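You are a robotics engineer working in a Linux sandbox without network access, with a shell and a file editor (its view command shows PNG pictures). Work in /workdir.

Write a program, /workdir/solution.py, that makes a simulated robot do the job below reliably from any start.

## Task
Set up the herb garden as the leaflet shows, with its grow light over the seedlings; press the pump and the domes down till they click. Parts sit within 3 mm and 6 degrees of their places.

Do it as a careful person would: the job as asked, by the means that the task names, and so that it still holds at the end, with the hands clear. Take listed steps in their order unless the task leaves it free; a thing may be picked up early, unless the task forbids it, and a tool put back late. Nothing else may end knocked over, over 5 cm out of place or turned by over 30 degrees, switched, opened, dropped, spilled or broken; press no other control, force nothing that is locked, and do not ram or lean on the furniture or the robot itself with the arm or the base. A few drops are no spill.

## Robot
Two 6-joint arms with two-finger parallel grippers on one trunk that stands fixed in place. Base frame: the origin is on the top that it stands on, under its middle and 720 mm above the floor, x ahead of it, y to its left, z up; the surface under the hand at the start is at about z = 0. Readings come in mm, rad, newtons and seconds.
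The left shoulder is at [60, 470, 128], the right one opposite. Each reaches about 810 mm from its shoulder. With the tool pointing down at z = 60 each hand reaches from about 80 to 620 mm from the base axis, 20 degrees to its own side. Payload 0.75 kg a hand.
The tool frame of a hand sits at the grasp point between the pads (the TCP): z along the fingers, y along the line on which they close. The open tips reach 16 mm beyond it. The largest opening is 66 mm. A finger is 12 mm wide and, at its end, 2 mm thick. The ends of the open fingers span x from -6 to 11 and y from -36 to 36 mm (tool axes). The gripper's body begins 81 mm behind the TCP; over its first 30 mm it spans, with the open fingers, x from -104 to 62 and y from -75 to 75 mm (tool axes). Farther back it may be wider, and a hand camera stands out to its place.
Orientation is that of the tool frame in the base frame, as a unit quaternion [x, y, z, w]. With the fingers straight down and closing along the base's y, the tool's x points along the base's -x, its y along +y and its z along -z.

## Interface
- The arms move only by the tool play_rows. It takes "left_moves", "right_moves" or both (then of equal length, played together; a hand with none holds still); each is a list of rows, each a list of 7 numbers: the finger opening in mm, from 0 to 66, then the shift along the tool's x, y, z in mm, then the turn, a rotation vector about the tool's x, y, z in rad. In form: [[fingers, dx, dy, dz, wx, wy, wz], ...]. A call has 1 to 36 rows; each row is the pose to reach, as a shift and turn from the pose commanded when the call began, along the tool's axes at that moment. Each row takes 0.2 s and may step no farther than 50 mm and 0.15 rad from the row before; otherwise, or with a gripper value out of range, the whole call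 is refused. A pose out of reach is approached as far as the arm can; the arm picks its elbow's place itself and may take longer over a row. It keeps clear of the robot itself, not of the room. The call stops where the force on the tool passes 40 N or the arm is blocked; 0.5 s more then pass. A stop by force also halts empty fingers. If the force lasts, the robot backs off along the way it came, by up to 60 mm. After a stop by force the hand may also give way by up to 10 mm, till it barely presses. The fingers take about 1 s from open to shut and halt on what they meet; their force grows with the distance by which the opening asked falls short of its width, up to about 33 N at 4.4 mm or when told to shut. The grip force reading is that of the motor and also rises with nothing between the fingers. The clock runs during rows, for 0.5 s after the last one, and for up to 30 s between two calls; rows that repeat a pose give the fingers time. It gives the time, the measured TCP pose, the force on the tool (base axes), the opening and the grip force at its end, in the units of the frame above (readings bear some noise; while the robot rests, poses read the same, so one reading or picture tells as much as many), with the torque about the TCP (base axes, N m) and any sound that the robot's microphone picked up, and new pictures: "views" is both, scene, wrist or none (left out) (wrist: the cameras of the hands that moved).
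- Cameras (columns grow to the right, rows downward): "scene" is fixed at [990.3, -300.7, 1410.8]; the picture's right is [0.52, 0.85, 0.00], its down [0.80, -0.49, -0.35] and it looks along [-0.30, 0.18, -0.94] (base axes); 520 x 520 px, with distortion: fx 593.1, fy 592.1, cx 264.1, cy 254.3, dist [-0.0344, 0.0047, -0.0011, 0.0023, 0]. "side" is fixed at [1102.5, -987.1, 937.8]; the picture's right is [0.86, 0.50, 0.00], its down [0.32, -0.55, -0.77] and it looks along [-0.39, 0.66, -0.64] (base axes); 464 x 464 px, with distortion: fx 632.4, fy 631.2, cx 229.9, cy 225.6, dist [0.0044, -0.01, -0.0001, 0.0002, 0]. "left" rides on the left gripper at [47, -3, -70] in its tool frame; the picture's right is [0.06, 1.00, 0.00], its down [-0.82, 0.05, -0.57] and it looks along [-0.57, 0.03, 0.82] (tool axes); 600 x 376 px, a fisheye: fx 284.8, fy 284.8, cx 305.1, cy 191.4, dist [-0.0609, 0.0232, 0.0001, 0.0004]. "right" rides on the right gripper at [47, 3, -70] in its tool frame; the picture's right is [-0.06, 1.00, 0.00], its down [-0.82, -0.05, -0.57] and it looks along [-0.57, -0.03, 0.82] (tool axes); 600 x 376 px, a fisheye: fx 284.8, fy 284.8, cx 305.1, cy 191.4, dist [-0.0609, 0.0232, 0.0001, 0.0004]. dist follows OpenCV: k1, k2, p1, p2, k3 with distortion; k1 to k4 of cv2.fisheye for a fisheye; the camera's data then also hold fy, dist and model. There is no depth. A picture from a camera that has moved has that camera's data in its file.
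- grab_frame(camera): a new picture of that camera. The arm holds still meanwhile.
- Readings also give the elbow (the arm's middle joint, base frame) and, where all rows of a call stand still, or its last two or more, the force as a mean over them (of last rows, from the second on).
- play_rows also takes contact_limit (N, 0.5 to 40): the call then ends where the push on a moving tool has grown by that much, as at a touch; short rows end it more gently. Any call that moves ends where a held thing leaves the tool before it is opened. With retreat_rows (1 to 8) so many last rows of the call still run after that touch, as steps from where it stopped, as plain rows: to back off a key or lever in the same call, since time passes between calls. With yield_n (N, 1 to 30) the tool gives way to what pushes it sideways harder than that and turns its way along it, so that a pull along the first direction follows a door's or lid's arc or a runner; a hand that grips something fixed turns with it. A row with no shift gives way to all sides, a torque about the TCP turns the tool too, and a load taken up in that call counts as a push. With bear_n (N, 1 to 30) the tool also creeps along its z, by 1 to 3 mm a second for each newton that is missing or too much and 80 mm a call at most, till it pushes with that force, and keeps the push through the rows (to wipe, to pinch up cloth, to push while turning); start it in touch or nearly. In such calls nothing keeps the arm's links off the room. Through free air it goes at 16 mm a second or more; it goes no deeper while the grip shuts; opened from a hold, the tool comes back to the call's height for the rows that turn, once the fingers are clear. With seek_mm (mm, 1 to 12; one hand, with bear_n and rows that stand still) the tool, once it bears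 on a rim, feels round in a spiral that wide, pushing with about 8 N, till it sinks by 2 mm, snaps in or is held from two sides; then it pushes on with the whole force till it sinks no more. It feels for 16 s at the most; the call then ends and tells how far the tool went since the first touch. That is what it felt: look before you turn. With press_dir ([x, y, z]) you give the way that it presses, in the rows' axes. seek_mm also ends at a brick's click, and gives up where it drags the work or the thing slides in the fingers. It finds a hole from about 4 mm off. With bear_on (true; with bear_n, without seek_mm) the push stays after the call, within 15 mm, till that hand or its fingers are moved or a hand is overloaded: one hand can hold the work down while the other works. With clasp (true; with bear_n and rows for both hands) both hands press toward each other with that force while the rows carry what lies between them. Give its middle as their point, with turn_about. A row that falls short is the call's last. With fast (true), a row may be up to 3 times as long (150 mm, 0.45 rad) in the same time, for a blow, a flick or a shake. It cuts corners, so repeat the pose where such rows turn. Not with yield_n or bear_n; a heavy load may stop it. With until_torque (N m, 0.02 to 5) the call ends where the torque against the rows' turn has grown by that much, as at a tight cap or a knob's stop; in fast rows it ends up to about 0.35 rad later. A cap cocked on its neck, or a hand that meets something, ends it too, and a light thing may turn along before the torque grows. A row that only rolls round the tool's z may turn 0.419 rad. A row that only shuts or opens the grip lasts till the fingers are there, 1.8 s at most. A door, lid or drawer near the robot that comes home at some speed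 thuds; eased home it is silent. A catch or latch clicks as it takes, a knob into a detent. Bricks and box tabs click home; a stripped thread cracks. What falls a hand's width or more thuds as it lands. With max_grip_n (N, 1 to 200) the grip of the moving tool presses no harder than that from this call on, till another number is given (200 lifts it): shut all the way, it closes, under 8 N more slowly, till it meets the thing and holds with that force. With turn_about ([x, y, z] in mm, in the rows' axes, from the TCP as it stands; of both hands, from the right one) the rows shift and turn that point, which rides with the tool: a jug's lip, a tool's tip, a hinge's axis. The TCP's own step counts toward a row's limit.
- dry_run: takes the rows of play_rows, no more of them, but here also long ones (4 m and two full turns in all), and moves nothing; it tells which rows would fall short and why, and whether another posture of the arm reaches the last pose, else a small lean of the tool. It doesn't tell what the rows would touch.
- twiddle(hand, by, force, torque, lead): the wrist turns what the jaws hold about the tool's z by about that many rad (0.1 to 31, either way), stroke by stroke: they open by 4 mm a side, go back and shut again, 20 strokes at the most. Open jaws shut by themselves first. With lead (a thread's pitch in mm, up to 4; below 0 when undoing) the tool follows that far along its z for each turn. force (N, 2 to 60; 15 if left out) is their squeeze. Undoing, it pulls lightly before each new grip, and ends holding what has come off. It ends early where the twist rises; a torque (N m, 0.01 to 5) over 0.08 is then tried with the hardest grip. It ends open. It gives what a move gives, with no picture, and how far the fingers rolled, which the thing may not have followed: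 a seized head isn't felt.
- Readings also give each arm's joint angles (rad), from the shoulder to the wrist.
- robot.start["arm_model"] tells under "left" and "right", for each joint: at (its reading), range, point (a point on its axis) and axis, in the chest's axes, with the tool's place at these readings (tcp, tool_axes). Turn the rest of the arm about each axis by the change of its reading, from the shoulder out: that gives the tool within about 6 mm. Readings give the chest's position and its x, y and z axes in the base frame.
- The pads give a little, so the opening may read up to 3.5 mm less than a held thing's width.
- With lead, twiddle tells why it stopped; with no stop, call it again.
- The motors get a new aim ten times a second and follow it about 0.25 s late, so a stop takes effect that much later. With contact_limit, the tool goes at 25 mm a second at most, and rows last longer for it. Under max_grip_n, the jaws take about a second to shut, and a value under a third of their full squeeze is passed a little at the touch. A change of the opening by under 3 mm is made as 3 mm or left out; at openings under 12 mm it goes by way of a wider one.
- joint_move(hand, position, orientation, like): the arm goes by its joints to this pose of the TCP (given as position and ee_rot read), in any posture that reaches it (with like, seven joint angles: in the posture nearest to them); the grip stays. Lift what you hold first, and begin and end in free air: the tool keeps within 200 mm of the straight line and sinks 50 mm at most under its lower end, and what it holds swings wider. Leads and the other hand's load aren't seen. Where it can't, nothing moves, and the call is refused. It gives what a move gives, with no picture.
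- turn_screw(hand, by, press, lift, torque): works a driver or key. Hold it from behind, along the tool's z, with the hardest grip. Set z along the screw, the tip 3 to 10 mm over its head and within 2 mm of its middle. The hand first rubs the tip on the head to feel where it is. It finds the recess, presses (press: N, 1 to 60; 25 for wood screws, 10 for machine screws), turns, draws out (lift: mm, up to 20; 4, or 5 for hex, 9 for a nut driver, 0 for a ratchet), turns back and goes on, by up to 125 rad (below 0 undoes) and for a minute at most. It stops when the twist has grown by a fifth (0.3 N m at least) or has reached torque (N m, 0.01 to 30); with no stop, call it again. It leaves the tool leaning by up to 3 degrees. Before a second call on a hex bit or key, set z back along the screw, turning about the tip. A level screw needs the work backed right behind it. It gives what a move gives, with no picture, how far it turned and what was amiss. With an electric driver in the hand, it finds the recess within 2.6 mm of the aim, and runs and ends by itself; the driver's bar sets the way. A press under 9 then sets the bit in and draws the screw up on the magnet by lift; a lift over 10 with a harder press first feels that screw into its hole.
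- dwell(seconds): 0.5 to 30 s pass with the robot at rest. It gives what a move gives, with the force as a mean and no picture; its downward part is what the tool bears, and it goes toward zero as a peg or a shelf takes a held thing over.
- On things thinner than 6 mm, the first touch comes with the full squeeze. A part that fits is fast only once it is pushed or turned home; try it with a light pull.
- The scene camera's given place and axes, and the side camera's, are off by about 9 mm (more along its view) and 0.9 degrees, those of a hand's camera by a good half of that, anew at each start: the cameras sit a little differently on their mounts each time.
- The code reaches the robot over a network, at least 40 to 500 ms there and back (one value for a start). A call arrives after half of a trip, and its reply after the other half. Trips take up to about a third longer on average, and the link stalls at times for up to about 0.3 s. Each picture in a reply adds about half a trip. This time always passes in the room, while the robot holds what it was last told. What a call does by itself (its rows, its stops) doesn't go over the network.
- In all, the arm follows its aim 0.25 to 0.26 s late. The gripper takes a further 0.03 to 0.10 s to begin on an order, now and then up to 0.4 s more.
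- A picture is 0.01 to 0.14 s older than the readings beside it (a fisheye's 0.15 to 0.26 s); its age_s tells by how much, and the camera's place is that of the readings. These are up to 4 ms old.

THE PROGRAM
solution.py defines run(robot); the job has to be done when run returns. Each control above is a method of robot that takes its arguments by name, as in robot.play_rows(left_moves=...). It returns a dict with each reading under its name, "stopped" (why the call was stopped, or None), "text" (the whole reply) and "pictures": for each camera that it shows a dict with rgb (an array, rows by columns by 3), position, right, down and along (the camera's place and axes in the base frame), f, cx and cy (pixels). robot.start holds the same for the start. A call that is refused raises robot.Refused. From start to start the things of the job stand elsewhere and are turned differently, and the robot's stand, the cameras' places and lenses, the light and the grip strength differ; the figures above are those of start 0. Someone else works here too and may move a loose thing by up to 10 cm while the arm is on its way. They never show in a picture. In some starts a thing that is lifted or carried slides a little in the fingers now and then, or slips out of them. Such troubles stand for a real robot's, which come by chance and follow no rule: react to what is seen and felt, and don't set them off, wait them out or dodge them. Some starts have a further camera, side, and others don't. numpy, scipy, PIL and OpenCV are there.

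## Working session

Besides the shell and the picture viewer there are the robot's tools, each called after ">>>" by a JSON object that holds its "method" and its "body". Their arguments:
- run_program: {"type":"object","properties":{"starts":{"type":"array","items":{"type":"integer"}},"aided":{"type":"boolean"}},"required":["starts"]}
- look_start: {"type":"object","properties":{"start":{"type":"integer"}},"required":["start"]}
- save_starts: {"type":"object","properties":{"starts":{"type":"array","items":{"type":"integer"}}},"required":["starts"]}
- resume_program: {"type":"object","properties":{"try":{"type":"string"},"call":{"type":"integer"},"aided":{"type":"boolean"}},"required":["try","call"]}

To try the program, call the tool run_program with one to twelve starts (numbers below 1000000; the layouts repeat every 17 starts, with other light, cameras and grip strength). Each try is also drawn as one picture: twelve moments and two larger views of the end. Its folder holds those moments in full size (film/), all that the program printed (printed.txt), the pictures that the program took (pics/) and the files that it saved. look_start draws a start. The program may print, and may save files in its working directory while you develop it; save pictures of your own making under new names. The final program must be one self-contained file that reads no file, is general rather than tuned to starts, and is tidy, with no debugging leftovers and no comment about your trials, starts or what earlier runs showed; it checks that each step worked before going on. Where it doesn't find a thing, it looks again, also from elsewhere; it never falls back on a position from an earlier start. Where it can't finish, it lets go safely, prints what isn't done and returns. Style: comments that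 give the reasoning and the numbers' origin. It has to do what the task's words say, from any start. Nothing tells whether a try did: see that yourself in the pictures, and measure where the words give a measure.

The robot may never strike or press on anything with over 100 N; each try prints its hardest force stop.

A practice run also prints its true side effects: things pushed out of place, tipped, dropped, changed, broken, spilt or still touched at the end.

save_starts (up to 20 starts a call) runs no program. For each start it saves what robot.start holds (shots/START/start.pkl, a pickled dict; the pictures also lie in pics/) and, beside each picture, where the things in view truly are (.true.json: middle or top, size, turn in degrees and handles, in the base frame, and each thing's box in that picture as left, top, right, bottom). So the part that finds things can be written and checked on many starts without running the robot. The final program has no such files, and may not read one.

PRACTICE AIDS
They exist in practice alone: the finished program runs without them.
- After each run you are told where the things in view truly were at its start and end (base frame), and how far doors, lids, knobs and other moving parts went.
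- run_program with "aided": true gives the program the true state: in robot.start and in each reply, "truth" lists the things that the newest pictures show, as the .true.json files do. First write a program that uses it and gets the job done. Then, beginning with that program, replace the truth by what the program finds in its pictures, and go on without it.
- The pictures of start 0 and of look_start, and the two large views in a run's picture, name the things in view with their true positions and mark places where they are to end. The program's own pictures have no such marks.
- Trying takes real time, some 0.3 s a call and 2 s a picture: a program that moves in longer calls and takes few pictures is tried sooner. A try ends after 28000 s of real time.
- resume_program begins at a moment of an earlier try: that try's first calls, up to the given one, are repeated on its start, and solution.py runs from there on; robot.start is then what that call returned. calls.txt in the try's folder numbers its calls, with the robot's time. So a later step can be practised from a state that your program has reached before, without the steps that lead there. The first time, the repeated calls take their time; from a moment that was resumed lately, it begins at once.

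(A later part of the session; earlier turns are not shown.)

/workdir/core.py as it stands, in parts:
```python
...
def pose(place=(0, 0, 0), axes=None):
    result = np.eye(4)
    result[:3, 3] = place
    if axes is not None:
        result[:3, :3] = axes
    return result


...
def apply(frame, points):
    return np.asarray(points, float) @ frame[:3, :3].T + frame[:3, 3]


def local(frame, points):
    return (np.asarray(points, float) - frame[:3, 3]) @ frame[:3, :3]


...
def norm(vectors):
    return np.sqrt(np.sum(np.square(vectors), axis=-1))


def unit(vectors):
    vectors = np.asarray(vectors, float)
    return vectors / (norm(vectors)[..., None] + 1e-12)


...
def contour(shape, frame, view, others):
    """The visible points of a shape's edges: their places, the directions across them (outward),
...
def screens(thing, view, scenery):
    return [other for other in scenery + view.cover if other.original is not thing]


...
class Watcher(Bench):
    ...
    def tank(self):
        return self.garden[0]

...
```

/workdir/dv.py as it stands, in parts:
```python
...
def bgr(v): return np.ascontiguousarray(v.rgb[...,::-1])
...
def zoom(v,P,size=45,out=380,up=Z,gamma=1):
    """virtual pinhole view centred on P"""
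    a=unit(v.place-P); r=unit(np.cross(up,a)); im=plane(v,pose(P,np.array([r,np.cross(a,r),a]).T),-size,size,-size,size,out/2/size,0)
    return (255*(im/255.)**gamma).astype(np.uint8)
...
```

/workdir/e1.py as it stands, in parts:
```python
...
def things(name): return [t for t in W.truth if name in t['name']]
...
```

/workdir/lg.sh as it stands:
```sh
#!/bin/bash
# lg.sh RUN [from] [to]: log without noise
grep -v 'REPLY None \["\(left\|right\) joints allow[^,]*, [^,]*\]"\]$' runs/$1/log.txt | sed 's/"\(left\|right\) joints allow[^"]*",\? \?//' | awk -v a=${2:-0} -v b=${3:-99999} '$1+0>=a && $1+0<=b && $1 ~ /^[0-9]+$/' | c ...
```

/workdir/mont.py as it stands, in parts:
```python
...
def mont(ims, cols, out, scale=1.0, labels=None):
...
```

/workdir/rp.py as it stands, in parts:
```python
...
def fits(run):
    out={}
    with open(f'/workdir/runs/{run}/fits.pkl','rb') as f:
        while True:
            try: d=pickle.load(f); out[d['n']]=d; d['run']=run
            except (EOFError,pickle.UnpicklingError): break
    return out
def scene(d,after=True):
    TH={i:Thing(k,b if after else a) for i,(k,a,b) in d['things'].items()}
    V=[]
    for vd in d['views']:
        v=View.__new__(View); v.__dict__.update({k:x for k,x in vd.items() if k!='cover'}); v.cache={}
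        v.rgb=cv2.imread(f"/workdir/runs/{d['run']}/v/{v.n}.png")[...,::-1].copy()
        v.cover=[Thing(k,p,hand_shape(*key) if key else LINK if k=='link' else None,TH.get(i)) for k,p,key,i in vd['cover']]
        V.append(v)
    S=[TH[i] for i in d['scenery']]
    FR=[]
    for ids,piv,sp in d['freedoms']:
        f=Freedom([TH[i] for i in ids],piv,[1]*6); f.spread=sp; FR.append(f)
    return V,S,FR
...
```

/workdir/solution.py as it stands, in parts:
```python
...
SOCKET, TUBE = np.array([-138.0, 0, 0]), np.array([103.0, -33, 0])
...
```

>>> {"method": "run_program", "body": {"starts": [0,2,5,9,16,10], "aided": true}}

```text
start 0: the program ran to its end; ended at 572 s after 318 calls; force stops 0; side effects: none; picture: runs/011_start0/film.png
truly, at the start (base frame, mm): herb garden tank middle [465.0, -40.0, 43.0], turned 94.0 degrees; level float middle [570.0, -290.0, 61.0], turned 90.0 degrees; garden deck middle [387.0, -341.0, 26.0], turned 90.0 degrees; net pot middle [498.0, -330.0, 36.0], turned -78.0 degrees; basil seedling middle [647.0, 292.0, 19.0], turned -87.0 degrees; net pot middle [633.0, -505.0, 23.0], turned -127.0 degrees; basil seedling middle [543.0, 308.0, 46.0], turned 89.0 degrees; net pot middle [495.0, -522.0, 23.0], turned 164.0 degrees; basil seedling middle [626.0, 424.0, 38.0], turned -1.0 degrees; grow light middle [456.0, 287.0, 17.0], turned 89.0 degrees; water pump middle [576.0, -405.0, 24.0], turned 178.0 degrees; seedling dome middle [461.0, 240.0, 39.0], turned 89.0 degrees; seedling dome middle [612.0, 142.0, 35.0], turned -75.0 degrees; seedling dome middle [465.0, 388.0, 39.0], turned 89.0 degrees; herb garden leaflet middle [157.0, -96.0, 133.0], turned 91.0 degrees; seedling board middle [467.0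, 287.0, 4.0], turned 89.0 degrees
truly, at the end (base frame, mm): herb garden tank middle [464.0, -41.0, 43.0], turned 94.0 degrees; level float middle [498.0, 79.0, 59.0], turned 52.0 degrees; garden deck middle [453.0, -28.0, 43.0], turned -85.0 degrees; net pot middle [498.0, -330.0, 36.0], turned -78.0 degrees; basil seedling middle [647.0, 292.0, 19.0], turned -87.0 degrees; net pot middle [633.0, -505.0, 23.0], turned -127.0 degrees; basil seedling middle [543.0, 308.0, 46.0], turned 89.0 degrees; net pot middle [495.0, -522.0, 23.0], turned 164.0 degrees; basil seedling middle [626.0, 424.0, 38.0], turned -1.0 degrees; grow light middle [456.0, 287.0, 17.0], turned 89.0 degrees; water pump middle [463.0, -27.0, 22.0], turned -87.0 degrees; seedling dome middle [461.0, 240.0, 39.0], turned 89.0 degrees; seedling dome middle [612.0, 142.0, 35.0], turned -75.0 degrees; seedling dome middle [465.0, 388.0, 39.0], turned 89.0 degrees; seedling board middle [467.0, 287.0, 4.0], turned 89.0 degrees; herb garden leaflet middle [157.0, -96.0, 133.0], turned 91.0 degrees
the deck doesn't sit in its place; trying again
the tank has moved; trying again
a place is out of the arm's reach; trying again
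no way to take a deck; trying again
no way to take a deck; trying again
no way to take a deck; trying again
END Trouble('the deck could not be put in')

start 2: the program ran to its end; ended at 686 s after 340 calls; force stops 0; side effects: hg deck is still touched; picture: runs/011_start2/film.png
truly, at the start (base frame, mm): herb garden tank middle [501.0, -32.0, 43.0], turned 86.0 degrees; level float middle [614.0, -308.0, 61.0], turned 82.0 degrees; garden deck middle [413.0, -390.0, 25.0], turned -91.0 degrees; net pot middle [529.0, -376.0, 36.0], turned -6.0 degrees; basil seedling middle [584.0, 276.0, 46.0], turned 85.0 degrees; net pot middle [543.0, -283.0, 36.0], turned -111.0 degrees; basil seedling middle [611.0, 217.0, 38.0], turned 42.0 degrees; net pot middle [617.0, -527.0, 23.0], turned -178.0 degrees; basil seedling middle [616.0, 433.0, 38.0], turned -110.0 degrees; grow light middle [445.0, 281.0, 17.0], turned 83.0 degrees; water pump middle [523.0, -202.0, 20.0], turned -7.0 degrees; seedling dome middle [446.0, 233.0, 39.0], turned 83.0 degrees; seedling dome middle [409.0, 312.0, 39.0], turned 83.0 degrees; seedling dome middle [463.0, 380.0, 39.0], turned 83.0 degrees; herb garden leaflet middle [195.0, -126.0, 133.0], turned 80.0 degrees; seedling board middle [456.0, 280.0, 4.0], turned 83.0 degrees
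truly, at the end (base frame, mm): herb garden tank middle [502.0, -32.0, 43.0], turned 87.0 degrees; level float middle [550.0, 83.0, 59.0], turned 62.0 degrees; garden deck middle [502.0, -17.0, 128.0], turned -92.0 degrees; net pot middle [529.0, -376.0, 36.0], turned -6.0 degrees; basil seedling middle [584.0, 276.0, 46.0], turned 85.0 degrees; net pot middle [543.0, -283.0, 36.0], turned -111.0 degrees; basil seedling middle [611.0, 217.0, 38.0], turned 42.0 degrees; net pot middle [617.0, -527.0, 23.0], turned -178.0 degrees; basil seedling middle [616.0, 433.0, 38.0], turned -110.0 degrees; grow light middle [445.0, 281.0, 17.0], turned 83.0 degrees; water pump middle [503.0, -18.0, 22.0], turned 86.0 degrees; seedling dome middle [446.0, 233.0, 39.0], turned 83.0 degrees; seedling dome middle [409.0, 312.0, 39.0], turned 83.0 degrees; seedling dome middle [463.0, 380.0, 39.0], turned 83.0 degrees; seedling board middle [456.0, 280.0, 4.0], turned 83.0 degrees; deck board middle [500.0, -343.0, 8.0], turned 82.0 degrees
the deck doesn't sit in its place; trying again
a place is out of the arm's reach; trying again
the deck can't go in as it is held; trying again
no place to set the deck down; trying again
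no place to set the deck down; trying again
no place to set the deck down; trying again
END Trouble('the deck could not be put in')

start 5: the program ran to its end; ended at 662 s after 330 calls; force stops 0; side effects: hg deck is still touched; picture: runs/011_start5/film.png
truly, at the start (base frame, mm): herb garden tank middle [479.0, 87.0, 43.0], turned 80.0 degrees; level float middle [592.0, -191.0, 61.0], turned 89.0 degrees; garden deck middle [408.0, -237.0, 26.0], turned 89.0 degrees; net pot middle [565.0, -432.0, 23.0], turned 14.0 degrees; basil seedling middle [626.0, 282.0, 38.0], turned -52.0 degrees; net pot middle [519.0, -239.0, 36.0], turned 89.0 degrees; basil seedling middle [650.0, 419.0, 19.0], turned 66.0 degrees; net pot middle [650.0, -59.0, 23.0], turned -66.0 degrees; basil seedling middle [608.0, 532.0, 46.0], turned -85.0 degrees; grow light middle [452.0, 421.0, 17.0], turned 86.0 degrees; water pump middle [612.0, -265.0, 24.0], turned -30.0 degrees; seedling dome middle [454.0, 373.0, 39.0], turned 86.0 degrees; seedling dome middle [415.0, 450.0, 39.0], turned 86.0 degrees; seedling dome middle [465.0, 521.0, 39.0], turned 86.0 degrees; herb garden leaflet middle [190.0, 24.0, 133.0], turned 98.0 degrees; deck board middle [483.0, -238.0, 8.0], turned 89.0 degrees
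truly, at the end (base frame, mm): herb garden tank middle [478.0, 88.0, 43.0], turned 80.0 degrees; level float middle [539.0, 195.0, 59.0], turned -60.0 degrees; garden deck middle [480.0, 102.0, 137.0], turned -100.0 degrees; net pot middle [565.0, -432.0, 23.0], turned 14.0 degrees; basil seedling middle [626.0, 282.0, 38.0], turned -52.0 degrees; net pot middle [519.0, -239.0, 36.0], turned 89.0 degrees; basil seedling middle [650.0, 419.0, 19.0], turned 66.0 degrees; net pot middle [650.0, -59.0, 23.0], turned -66.0 degrees; basil seedling middle [608.0, 532.0, 46.0], turned -85.0 degrees; grow light middle [452.0, 421.0, 17.0], turned 86.0 degrees; water pump middle [480.0, 102.0, 22.0], turned 81.0 degrees; seedling dome middle [454.0, 373.0, 39.0], turned 86.0 degrees; seedling dome middle [415.0, 450.0, 39.0], turned 86.0 degrees; seedling dome middle [465.0, 521.0, 39.0], turned 86.0 degrees; seedling board middle [463.0, 421.0, 4.0], turned 86.0 degrees; deck board middle [483.0, -238.0, 8.0], turned 89.0 degrees
the deck doesn't sit in its place; trying again
a place is out of the arm's reach; trying again
the deck can't go in as it is held; trying again
no place to set the deck down; trying again
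no place to set the deck down; trying again
no place to set the deck down; trying again
END Trouble('the deck could not be put in')

start 9: the program ran to its end; ended at 498 s after 273 calls; force stops 0; side effects: hg deck is still touched; picture: runs/011_start9/film.png
truly, at the start (base frame, mm): herb garden tank middle [462.0, -26.0, 43.0], turned 86.0 degrees; level float middle [561.0, -299.0, 61.0], turned 86.0 degrees; garden deck middle [375.0, -337.0, 26.0], turned 86.0 degrees; net pot middle [623.0, -191.0, 23.0], turned 131.0 degrees; basil seedling middle [564.0, 156.0, 38.0], turned 104.0 degrees; net pot middle [490.0, -395.0, 36.0], turned 71.0 degrees; basil seedling middle [654.0, 303.0, 19.0], turned -82.0 degrees; net pot middle [488.0, -216.0, 36.0], turned -176.0 degrees; basil seedling middle [597.0, 410.0, 46.0], turned -166.0 degrees; grow light middle [462.0, 322.0, 17.0], turned 94.0 degrees; water pump middle [550.0, -475.0, 24.0], turned -21.0 degrees; seedling dome middle [472.0, 275.0, 39.0], turned 94.0 degrees; seedling dome middle [421.0, 346.0, 39.0], turned 94.0 degrees; seedling dome middle [460.0, 423.0, 39.0], turned 94.0 degrees; herb garden leaflet middle [173.0, 10.0, 133.0], turned 91.0 degrees; seedling board middle [473.0, 324.0, 4.0], turned 94.0 degrees
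truly, at the end (base frame, mm): herb garden tank middle [462.0, -26.0, 43.0], turned 86.0 degrees; level float middle [512.0, 86.0, 59.0], turned 25.0 degrees; garden deck middle [464.0, -12.0, 117.0], turned -93.0 degrees; net pot middle [623.0, -191.0, 23.0], turned 131.0 degrees; basil seedling middle [564.0, 156.0, 38.0], turned 104.0 degrees; net pot middle [490.0, -395.0, 36.0], turned 71.0 degrees; basil seedling middle [654.0, 303.0, 19.0], turned -82.0 degrees; net pot middle [488.0, -216.0, 36.0], turned -176.0 degrees; basil seedling middle [597.0, 410.0, 46.0], turned -166.0 degrees; grow light middle [462.0, 322.0, 17.0], turned 94.0 degrees; water pump middle [463.0, -12.0, 22.0], turned 86.0 degrees; seedling dome middle [472.0, 275.0, 39.0], turned 94.0 degrees; seedling dome middle [421.0, 346.0, 39.0], turned 94.0 degrees; seedling dome middle [460.0, 423.0, 39.0], turned 94.0 degrees; seedling board middle [473.0, 324.0, 4.0], turned 94.0 degrees; deck board middle [450.0, -342.0, 8.0], turned 86.0 degrees
the deck doesn't sit in its place; trying again
a place is out of the arm's reach; trying again
the deck can't go in as it is held; trying again
no place to set the deck down; trying again
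no place to set the deck down; trying again
no place to set the deck down; trying again
END Trouble('the deck could not be put in')

start 16: the program ran to its end; ended at 1075 s after 531 calls; force stops 0; side effects: none; picture: runs/011_start16/film.png
truly, at the start (base frame, mm): herb garden tank middle [501.0, 31.0, 43.0], turned -98.0 degrees; level float middle [605.0, -235.0, 61.0], turned 86.0 degrees; garden deck middle [419.0, -273.0, 26.0], turned 86.0 degrees; net pot middle [529.0, -202.0, 36.0], turned 151.0 degrees; basil seedling middle [620.0, 418.0, 38.0], turned -114.0 degrees; net pot middle [530.0, -280.0, 36.0], turned 86.0 degrees; basil seedling middle [649.0, 492.0, 19.0], turned -64.0 degrees; net pot middle [618.0, -309.0, 36.0], turned 178.0 degrees; basil seedling middle [629.0, 263.0, 38.0], turned -156.0 degrees; grow light middle [445.0, 384.0, 17.0], turned 83.0 degrees; water pump middle [617.0, -384.0, 24.0], turned 75.0 degrees; seedling dome middle [445.0, 336.0, 39.0], turned 83.0 degrees; seedling dome middle [410.0, 415.0, 39.0], turned 83.0 degrees; seedling dome middle [463.0, 483.0, 39.0], turned 83.0 degrees; seedling board middle [456.0, 383.0, 4.0], turned 83.0 degrees; deck board middle [494.0, -278.0, 8.0], turned 86.0 degrees
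truly, at the end (base frame, mm): herb garden tank middle [500.0, 30.0, 43.0], turned -98.0 degrees; level float middle [451.0, -81.0, 59.0], turned -148.0 degrees; garden deck middle [498.0, 16.0, 87.0], turned -98.0 degrees; net pot middle [529.0, -202.0, 36.0], turned 151.0 degrees; basil seedling middle [620.0, 418.0, 38.0], turned -114.0 degrees; net pot middle [530.0, -280.0, 36.0], turned 86.0 degrees; basil seedling middle [649.0, 492.0, 19.0], turned -64.0 degrees; net pot middle [618.0, -309.0, 36.0], turned 178.0 degrees; basil seedling middle [629.0, 263.0, 38.0], turned -156.0 degrees; grow light middle [445.0, 384.0, 17.0], turned 83.0 degrees; water pump middle [498.0, 17.0, 22.0], turned 82.0 degrees; seedling dome middle [445.0, 336.0, 39.0], turned 83.0 degrees; seedling dome middle [410.0, 415.0, 39.0], turned 83.0 degrees; seedling dome middle [463.0, 483.0, 39.0], turned 83.0 degrees; seedling board middle [456.0, 383.0, 4.0], turned 83.0 degrees; deck board middle [494.0, -278.0, 8.0], turned 86.0 degrees
the deck doesn't sit in its place; trying again
the deck doesn't sit in its place; trying again
the deck doesn't sit in its place; trying again
the deck doesn't sit in its place; trying again
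stopped in row 6 (right hand): the held thing left the tool; the commanded pose is now the measured one; trying again
END Lost("can't find the deck again")

start 10: the program ran to its end; ended at 816 s after 447 calls; force stops 0; side effects: none; picture: runs/011_start10/film.png
truly, at the start (base frame, mm): herb garden tank middle [510.0, 67.0, 43.0], turned 95.0 degrees; level float middle [583.0, -190.0, 61.0], turned 90.0 degrees; garden deck middle [340.0, -266.0, 23.0], turned 4.0 degrees; net pot middle [535.0, -425.0, 23.0], turned -2.0 degrees; basil seedling middle [612.0, 292.0, 46.0], turned 170.0 degrees; net pot middle [450.0, -424.0, 23.0], turned -148.0 degrees; basil seedling middle [653.0, 333.0, 19.0], turned 128.0 degrees; net pot middle [471.0, -147.0, 36.0], turned -104.0 degrees; basil seedling middle [621.0, 534.0, 38.0], turned 169.0 degrees; grow light middle [464.0, 389.0, 17.0], turned 90.0 degrees; water pump middle [606.0, -277.0, 24.0], turned -43.0 degrees; seedling dome middle [470.0, 342.0, 39.0], turned 90.0 degrees; seedling dome middle [425.0, 416.0, 39.0], turned 90.0 degrees; seedling dome middle [634.0, 452.0, 35.0], turned -157.0 degrees; herb garden leaflet middle [201.0, 49.0, 133.0], turned 85.0 degrees; seedling board middle [475.0, 390.0, 4.0], turned 90.0 degrees
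truly, at the end (base frame, mm): herb garden tank middle [509.0, 68.0, 43.0], turned 95.0 degrees; level float middle [532.0, 187.0, 59.0], turned -83.0 degrees; garden deck middle [508.0, 82.0, 30.0], turned 95.0 degrees; net pot middle [535.0, -425.0, 23.0], turned -2.0 degrees; basil seedling middle [612.0, 292.0, 46.0], turned 170.0 degrees; net pot middle [450.0, -424.0, 23.0], turned -148.0 degrees; basil seedling middle [653.0, 333.0, 19.0], turned 128.0 degrees; net pot middle [471.0, -147.0, 36.0], turned -104.0 degrees; basil seedling middle [621.0, 534.0, 38.0], turned 169.0 degrees; grow light middle [464.0, 389.0, 17.0], turned 90.0 degrees; water pump middle [508.0, 82.0, 22.0], turned 95.0 degrees; seedling dome middle [470.0, 342.0, 39.0], turned 90.0 degrees; seedling dome middle [425.0, 416.0, 39.0], turned 90.0 degrees; seedling dome middle [634.0, 452.0, 35.0], turned -157.0 degrees; seedling board middle [475.0, 390.0, 4.0], turned 90.0 degrees; deck board middle [475.0, -240.0, 8.0], turned 90.0 degrees
the tank has moved; trying again
the deck doesn't sit in its place; trying again
the deck doesn't sit in its place; trying again
END Lost("can't find the deck again")
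```

```bash
cd /workdir; sort -k2 -n /tmp/mem.txt | tail -1
for s in 16 9; do n=$(grep "step 3" runs/011_start$s/log.txt | awk '{print $1}'); W=190 ./lg.sh 011_start$s $n $((n+75)) | grep -v "fit#"; echo; done
```

```text
07:24:15 1617 0.33
 169  361 =sits True off [-0.3  0.1  0. ] tilt [0.1 0.1 0.3] TRUE [-1. -0.] z[6.0, 37.0] t0
 169  361 ######## step 3 deck cpu 17
 169  361 =plan [R [[111.   -3.7  22.6] 5.60] None]
 169  361 lift R deck[ 415.2 -274.2   25.7] [[111.   -3.7  22.6] 5.60]
 181  386  =grip opening 5.1 lean 8 camup 0.1 at [111.   0.  13.]
 183  388 insert R [ 0.  0. 81.]
 186  401  =watch True
 188  401  =sight off [-0.8  0.5 24.4] tilt [-0.8 -1.2  0.2] w 5.3 slip [-0.6 -0.3 -1. ]
 191  404  =sight off [ 0.4 -0.3 33.7] tilt [-0.7 -0.5  0.1] w 5.3 slip [-0.6 -0.3 -0.9]
 192  406  enter R [ 0.  0. 81.] True 30
 195  407   =sight off [-0.1 -0.1 39.3] tilt [ 0.3 -0.1 -0.1] w 5.3 slip [-0.7 -0.4 -1. ]
 198  412   tap [-0.2  0.  -4.9]
 198  412  enter R [ 0.  0. 81.] True 4
 201  414   =sight off [-1.   1.   5.6] tilt [-0.1  0.  -0.2] w 5.3 slip [-0.6 -0.3 -1.2]
 206  422   tap [0.6 0.2 1. ]
 207  423   =press_home True h -1.9
 215  437 =sits False off [-0.2  0.2 -5.1] tilt [ 0.2 -0.2  0. ] TRUE [-1.  1.] z[76.0, 98.0] t0
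 219  449 =sits False off [-0.3  0.2 -5.4] tilt [ 0.  -0.1 -0. ] TRUE [-1.  1.] z[76.0, 98.0] t0
 219  449 recover deck[496.   15.   87.2] False
 219  449 =plan [R [[111.   -2.5  26.5] 5.60] [[467.6 -78.1 360.6] [[-111.    -8.4   23.6] 5.60]]]
 219  449 lift R deck[496.   15.   87.2] [[111.   -2.5  26.5] 5.60]
 230  474  =grip opening 5.1 lean 0 camup -0.0 at [111.   0.  16.]
 232  476 hand_over R [467.6 -78.1 360.6] [-111.    -8.4   23.6] 5.60

 163  329 =sits True off [0.1 0.2 0.1] tilt [ 0.2 -0.1  0.6] TRUE [ 0. -0.] z[6.0, 37.0] t0
 163  329 ######## step 3 deck cpu 16
 163  329 =plan [R [[-111.     2.5   23. ] 5.60] None]
 163  329 lift R deck[ 368.9 -338.1   26.3] [[-111.     2.5   23. ] 5.60]
 174  351  =grip opening 5.1 lean 0 camup -0.0 at [-111.    0.   13.]
 176  353 insert R [ 0.  0. 81.]
 179  365  =watch True
 181  365  =sight off [-0.2  0.2 47.2] tilt [-0.4  0.2  0. ] w 5.1 slip [ 0.  -0.4 -1.3]
 184  367  =sight off [ 0.1  0.1 42.9] tilt [-0.1  0.1 -0.1] w 5.1 slip [ 0.1 -0.3 -1.5]
 187  371  enter R [ 0.  0. 81.] True 30
 190  372   =sight off [ 0.3 -0.5 35. ] tilt [-0.   0.   0.1] w 5.1 slip [ 0.1 -0.3 -1.7]
 195  379   tap [ 0.2  0.1 -1.4]
 195  379  enter R [ 0.  0. 81.] True 4
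 198  381   =sight off [ 1.5 -0.3 21.7] tilt [-0.6 -4.6  0.1] w 5.4 slip [0.  0.3 6.7]
 202  387   tap [-0.2 -0.1  0.5]
 203  388   =press_home True h -2.6
 211  404 =sits False off [ 1.  -0.4 12.2] tilt [-0.2 -8.5 -0.6] TRUE [-1. -0.] z[76.0, 135.0] t9
 215  416 =sits False off [ 1.  -0.  13.1] tilt [-0.  -8.8 -0.3] TRUE [-1. -0.] z[76.0, 135.0] t9
 215  416 recover deck[458.8 -16.  105.8] False
 215  416 =plan [L [[111.   -0.1  23.3] 5.60] None]
 215  416 lift L deck[458.8 -16.  105.8] [[111.   -0.1  23.3] 5.60]
 235  455  =grip opening 5.1 lean 18 camup -0.3 at [111.  -0.  13.]
 237  456 insert L [ 0.  0. 81.]
```

View /workdir/runs/011_start16/film.png

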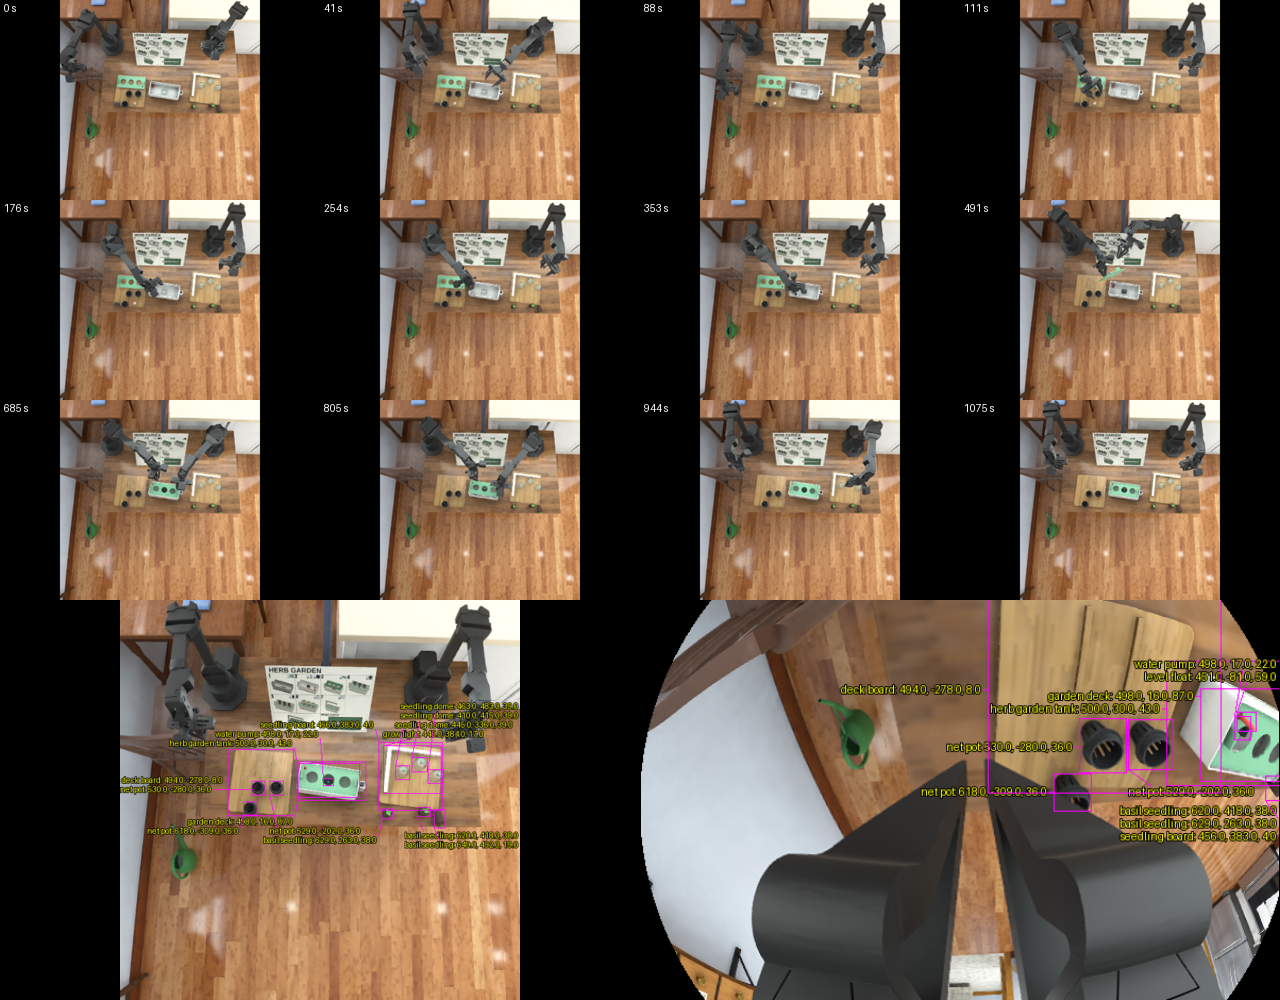

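```bash
cd /workdir; for s in 0 2 5 10; do n=$(grep "step 3" runs/011_start$s/log.txt | awk '{print $1}'); W=150 ./lg.sh 011_start$s $((n+1)) $((n+62)) | grep -v "fit#\|enter\|insert\|recover\|=plan\|lift" | head -13; echo; done; ./lg.sh 011_start9 186 200 | grep "fit#" | cut -c1-40
```

```text
 187  373  =grip opening 5.2 lean 0 camup -0.0 at [-111.    0.   13.]
 192  387  =watch True
 194  387  =sight off [-0.2 -0.6 48.6] tilt [-0.2 -0.  -0.3] w 5.2 slip [ 0.4 -0.1 -1.1]
 197  389  =sight off [-0.1  0.1 42. ] tilt [-0.1 -0.   0. ] w 5.2 slip [ 0.4 -0.1 -1.1]
 201  392   =sight off [ 0.4 -0.5 35.3] tilt [-0.1 -0.   0. ] w 5.2 slip [ 0.5 -0.1 -1.2]
 202  395   tap [1.2 0.9 1.4]
 205  397   =sight off [ 1.8 -0.8 20.6] tilt [-0.5 -4.4 -0. ] w 5.5 slip [0.4 0.4 6.9]
 208  402   tap [-0.3  1.8  0.4]
 209  403   =press_home True h -2.2
 217  419 =sits False off [ 2.8 -0.2 11.5] tilt [-0.4 -8.6  0.3] TRUE [1. 0.] z[76.0, 136.0] t9
 221  428 =sits False off [ 2.6 -1.5 13.1] tilt [-0.  -8.9 -0.4] TRUE [ 1. -0.] z[76.0, 136.0] t9
 238  465  =grip opening 5.0 lean 24 camup -0.4 at [111.  -0.  13.]

 226  493  =grip opening 5.2 lean 9 camup -0.1 at [-111.    0.   16.]
 230  504  =watch True
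 232  504  =sight off [ 0.1 -1.4 52.7] tilt [-0.3 -0.2 -0.4] w 5.1 slip [1.4 0.2 0.4]
 235  507  =sight off [ 1.1 -0.3 43.3] tilt [-0.1 -0.2 -0.1] w 5.1 slip [1.5 0.2 0.3]
 242  516   =sight off [ 0.2  1.3 35.4] tilt [0.3 0.2 0. ] w 5.1 slip [1.7 0.2 0.2]
 244  522   tap [-0.6 -0.8  1.7]
 247  523   =sight off [ 0.5  0.1 21.5] tilt [-0.6 -4.2  0.2] w 5.6 slip [1.1 1.1 7.7]
 252  533   tap [-0.1  0.2  3.7]
 253  535    =lower False [0.1 0.5 5.7]
 254  536   =press_home True h 0.7
 266  565 =sits False off [ 1.4 -1.2 13.8] tilt [-4.7 -6.9  0.3] TRUE [0. 1.] z[76.0, 137.0] t9

 233  498  =grip opening 5.0 lean 30 camup 0.5 at [-111.    1.   16.]
 238  512  =watch True
 240  512  =sight off [-0.4  2.5 38.3] tilt [0.6 0.7 0.3] w 5.0 slip [-1.5  0.1 -1.2]
 243  515  =sight off [ 0.7  0.6 39.9] tilt [0.2 0.1 0.2] w 5.0 slip [-1.5  0.2 -1.3]
 250  523   =sight off [-0.4  0.9 31.8] tilt [0.2 0.5 0.3] w 5.0 slip [-1.6  0.1 -1.4]
 255  531   tap [ 0.4 -0.5 -1.7]
 258  533   =sight off [ 1.5 -0.3 20. ] tilt [-0.9 -4.4  0.2] w 5.5 slip [-2.8  1.2  5.3]
 259  536     REPLY None ['the right forearm leant on something, up to 4 N']
 263  542   tap [-0.   0.   3.2]
 264  544    =lower False [0.8 0.9 4.2]
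 265  545   =press_home True h 1.7
 268  550    REPLY None ['the right forearm leant on something, up to 4 N']

 232  437  =grip opening 5.0 lean 17 camup -0.3 at [-111.    0.   13.]
 234  439 hand_over R [500.5 -13.4 329.6] [111.   -0.1  23.3] 5.60
 251  474  =grip opening 5.3 lean 88 camup -0.0 at [111.  -0.  13.]
 257  491  =watch True
 259  491  =sight off [ 0.8 -1.5 43.8] tilt [-0.3 -0.8 -0.3] w 5.0 slip [0.5 0.5 0.5]
 262  493  =sight off [ 0.7 -1.2 39.3] tilt [-0.2 -0.4 -0. ] w 5.0 slip [0.7 0.5 0.3]
 266  496   =sight off [ 0.3  0.6 35.6] tilt [ 0.3  0.  -0.1] w 5.0 slip [0.3 0.5 0.3]
 267  498   tap [-0.7  1.3  0.4]
 270  500    !! sight Trouble('the tank has moved')
 278  519  =watch True

 189  372    fit#35 [189] tank 0.75[0.9]
 190  372    fit#36 [190] tank 0.82[1.] 
 190  372    fit#37 [189, 190] tank 0.86
 197  381    fit#38 [197] tank 0.79[0.9]
 198  381    fit#39 [198] tank 0.73[0.9]
 198  381    fit#40 [197, 198] tank 0.87
```

```bash
cd /workdir; cat > /tmp/a.py <<'E'
from rp import *
ims=[]
for s in (9,0,2,5,16,10):
    F=fits('011_start%d'%s); k=0
    for n,d in F.items():
        if len(d['views'])==2 and len(d['freedoms'])==2 and d['things'][d['freedoms'][1][0][0]][0]=='deck':
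            V,S,FR=scene(d); deck=FR[1].things[0]; tank=FR[0].things[0]; h=local(tank.pose,deck.pose[:3,3])[2]
            if h<122 and k<2:
                k+=1; v=V[1]; v.pose=d['cams'][1]
                if norm(V[0].place-apply(tank.pose,TUBE))<norm(v.place-apply(tank.pose,TUBE)): v=V[0]
                P=apply(tank.pose,TUBE+112*Z); im=zoom(v,P,22,300)
                a=unit(v.place-P); r=unit(np.cross(Z,a)); u=np.cross(a,r)
                for t in (deck,[x for x in S if x.kind=='float'][0]):
                    for p in contour(t.shape,t.pose,v,screens(t,v,S))[0]:
                        q=v.place+(p-v.place)*((P-v.place)@a)/((p-v.place)@a)-P; cv2.circle(im,(int(150+q@r*300/44),int(150-q@u*300/44)),1,(255,0,0),-1)
                cv2.putText(im,'%d #%d h%.0f'%(s,n,h),(2,14),0,.5,(0,255,255)); ims.append(im)
mont(ims,6,'/tmp/a.png')
E
./py /tmp/a.py
```

```text
(no output)
```

View /tmp/a.png

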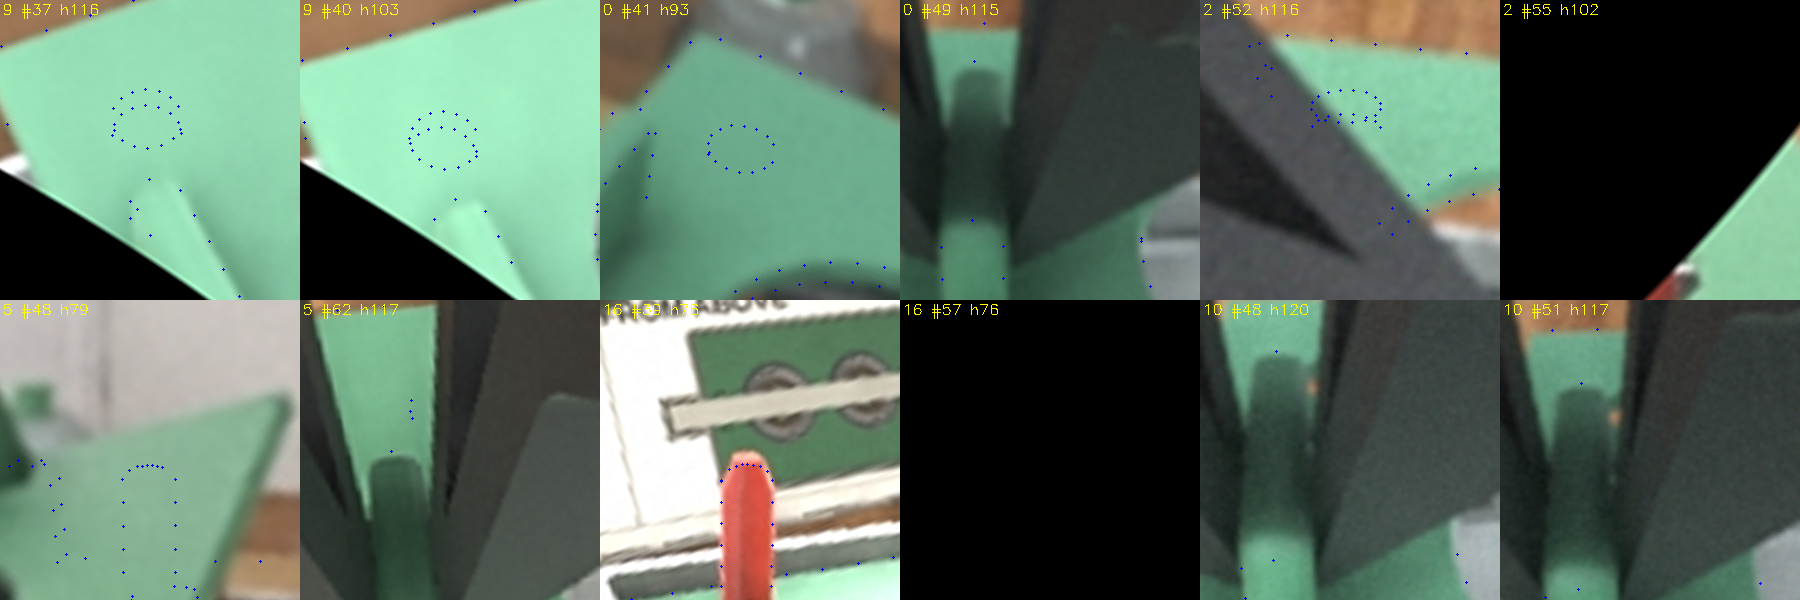

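```bash
cd /workdir; W=170 ./lg.sh 011_start10 266 400 | grep -v "insert\|recover\|=plan\|lift" | head -60 | grep -v "fit#[0-9]* \[[0-9]*\] tank"; W=150 ./lg.sh 011_start0 238 300 | grep -v "fit#\|insert\|recover\|=plan\|lift" | head -20
```

```text
 266  496    fit#51 [265, 266] tank 0.74[1. 1.] d[ 0.1 -0.4 -0.1] r[-0.  -0.  -0.1] | deck 0.87[0.9 0.9] d[ 0.2  0.  -0.1] r[0.2 0.4 0.2]
 266  496   =sight off [ 0.3  0.6 35.6] tilt [ 0.3  0.  -0.1] w 5.0 slip [0.3 0.5 0.3]
 267  498   tap [-0.7  1.3  0.4]
 267  498  enter L [ 0.  0. 81.] True 4
 270  500    !! sight Trouble('the tank has moved')
 270  500   !! enter Trouble('the tank has moved')
 275  508  fit#54 [273, 275] tank 0.79[0.8 1. ] d[ 0.1 -0.4 -0.2] r[-0.   0.1 -0.2]
 278  519  =watch True
 280  519   fit#57 [279, 280] tank 0.80[1.  0.8] d[-0.4 -0.5  0.1] r[ 0.  -0.1  0.2] | deck 0.85[0.8 0.9] d[ 0.2  0.  -0.1] r[0.1 0.2 0.1]
 280  519  =sight off [-0.7 -0.5 44.9] tilt [ 0.5  0.2 -0.1] w 5.3 slip [ 0.5  0.5 -0.3]
 283  520   fit#60 [282, 283] tank 0.81[1.  0.9] d[-0.4 -0.6  0.1] r[ 0.  -0.1  0.1] | deck 0.87[0.9 0.9] d[ 0.2  0.  -0.1] r[0.1 0.2 0.1]
 283  520  =sight off [-0.6 -0.8 40.3] tilt [0.3 0.2 0.2] w 5.3 slip [ 0.4  0.5 -0.1]
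 285  523  enter L [ 0.  0. 81.] True 30
 288  525    fit#63 [287, 288] tank 0.80[1.  0.9] d[-0.5 -0.4  0. ] r[ 0.  -0.1  0.1] | deck 0.86[0.8 0.9] d[ 0.3  0.  -0.2] r[0.2 0.2 0.2]
 288  525   =sight off [ 0.  -0.8 36.3] tilt [ 0.1 -0.2  0.5] w 5.3 slip [ 0.7  0.6 -0.3]
 293  532   tap [ 0.1 -0.1  1.2]
 293  532  enter L [ 0.  0. 81.] True 4
 296  533    fit#66 [295, 296] tank 0.81[1.  0.9] d[-0.3 -0.2 -0. ] r[ 0.  -0.   0.1] | deck 0.89[0.9 0.9] d[0.  0.1 0.1] r[0.1 0.4 0.1]
 296  533   =sight off [-1.  -0.6 13.6] tilt [-0.1  0.2 -0. ] w 5.3 slip [ 0.8  0.5 -0.4]
 298  537   tap [0.4 0.2 1. ]
 299  538   =press_home True h -2.0
 307  553 fit#67 [305, 307] tank 0.93[1. 1.] d[0.2 0.  0.2] r[-0.1 -0.1  0. ] | deck 0.86[0.9 0.9] d[ 0.2  1.3 -5.2] r[0.1 0.1 0.3]
 307  553 =sits False off [ 1.2 -0.2 -5.3] tilt [ 0.1 -0.2  0.3] TRUE [ 2. -0.] z[76.0, 98.0] t0
 311  561 fit#68 [305, 307, 309, 311] tank 0.95[1. 1. 1. 1.] d[-0.3 -0.   0.1] r[-0.1 -0.   0. ] | deck 0.86[0.9 0.8 0.8 0.9] d[-0.2  0.1 -0.2] r[-0.1 -0.2 -0. ]
 311  561 =sits False off [ 1.2 -0.3 -5.6] tilt [-0.  -0.1  0.3] TRUE [ 2. -0.] z[76.0, 98.0] t0
 316  568   fit#69 [314, 316] deck 0.80[0.9 0.8] d[-0.2 -0.2 -0.4] r[-0.1 -0.3 -0.1]
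 318  573   fit#70 [314, 316, 318] deck 0.83[0.9 0.8 0.9] d[ 0.  -0.1  0.1] r[-0.   0.1 -0. ]
 322  578  =grip opening 5.3 lean 0 camup -0.0 at [111.   0.  16.]
 324  580  fit#71 [324] deck 0.88[1.] d[ 0.8  0.3 -0.1] r[ 0.2 -0.6  0.4]
 326  586  =watch True
 328  586   fit#74 [327, 328] tank 0.84[1.  0.9] d[-0.2 -0.9 -0.3] r[ 0.  -0.   0.1] | deck 0.89[0.9 0.9] d[ 0.1  0.1 -0. ] r[0.1 0.2 0.1]
 328  586  =sight off [ 1.2  0.6 46.1] tilt [ 0.4 -0.5  0.2] w 5.0 slip [ 1.   0.7 -0.2]
 331  588   fit#77 [330, 331] tank 0.84[1.  0.9] d[ 0.3 -0.7 -0. ] r[ 0.  -0.   0.1] | deck 0.89[0.9 0.9] d[ 0.3  0.1 -0.1] r[0.2 0.6 0.2]
 331  588  =sight off [ 0.6  0.7 37.3] tilt [ 0.9 -0.3  0.2] w 5.3 slip [ 0.9  0.6 -0.3]
 333  591  enter L [ 0.  0. 81.] True 30
 336  592    fit#80 [335, 336] tank 0.70[1.  0.8] d[ 0.2 -0.6 -0.1] r[ 0. -0.  0.] | deck 0.90[0.9 0.9] d[ 0.2  0.1 -0.1] r[0.2 0.6 0.2]
 336  592   =sight off [ 0.2  0.4 37.9] tilt [ 0.1 -0.1 -0.1] w 5.3 slip [ 1.   0.6 -0.5]
 337  594   tap [-0.5 -0.   0.1]
 337  594  enter L [ 0.  0. 81.] True 4
 340  596    fit#83 [339, 340] tank 0.72[1.  0.8] d[ 0.5 -0.1 -0. ] r[ 0. -0. -0.] | deck 0.91[0.9 0.9] d[-0.   0.2  0.2] r[ 0.1  0.6 -0. ]
 340  596   =sight off [-1.1 -1.1 14.3] tilt [-0.5  0.3  0.1] w 5.3 slip [ 1.1  0.7 -0.5]
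 238  465  =grip opening 5.0 lean 24 camup -0.4 at [111.  -0.  13.]
 242  473  =watch True
 244  473  =sight off [ 1.7 -1.4 33.7] tilt [-0.1 -1.7  1. ] w 5.0 slip [ 0.8  0.8 -1.1]
 247  475   !! sight Trouble('the tank has moved')
 256  503  =watch True
 258  503  =sight off [-0.3  3.2 39. ] tilt [ 5.4 -0.7  0.3] w 5.0 slip [-2.9  0.4 -6.8]
 261  505  =sight off [-0.1 -2.2 28.7] tilt [ 0.7 -0.6 -0.1] w 5.0 slip [-2.7  0.3 -7. ]
 263  508  enter L [ 0.  0. 81.] True 30
 266  510   =sight off [ 2.3 -1.6 37.2] tilt [ 0.  -0.3  0.8] w 5.0 slip [-2.2  0.5 -7.2]
 268  514   tap [ 2.  -1.   5.9]
 271  515   =sight off [-1.6  0.8 33.4] tilt [-0.   0.2 -0.4] w 5.0 slip [-1.7  0.2 -7.5]
 273  519   tap [1.7 0.2 5.6]
 276  520   =sight off [ 1.2 -0.8 38.5] tilt [ 0.3 -0.5  0.3] w 5.0 slip [-2.   0.6 -7.3]
 279  526   tap [ 1.4 -0.2  5.7]
 282  527   =sight off [-1.8  1.5 34.5] tilt [-0.4  0.4 -0.5] w 5.0 slip [-1.5  0.2 -7.3]
 284  531   tap [ 1.3 -1.   5.5]
 287  533   =sight off [ 1.7 -0.2 35.1] tilt [ 0.   0.1 -0. ] w 5.0 slip [-1.7  0.4 -6.9]
 288  535   tap [ 2.3 -1.8  5.4]
 291  537   =sight off [-1.1 -0.8 37.5] tilt [-1.   0.5 -0.3] w 5.0 slip [-1.8  0.3 -6.6]
 294  542   tap [ 3.1 -1.4  5.3]
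```

```bash
cd /workdir; cat > /tmp/a.py <<'E'
from rp import *
ims=[]
for run,ns in (('010_start5',(5,33)),('010_start9',(1,))):
    F=fits(run)
    for n in ns:
        V,S,FR=scene(F[n]); tank=FR[0].things[0]
        for v,c in zip(V,F[n]['cams']): ims.append(bgr(v)[:300,60:540])
mont(ims,3,'/tmp/a.png',1.2)
E
./py /tmp/a.py
```

```text
(no output)
```

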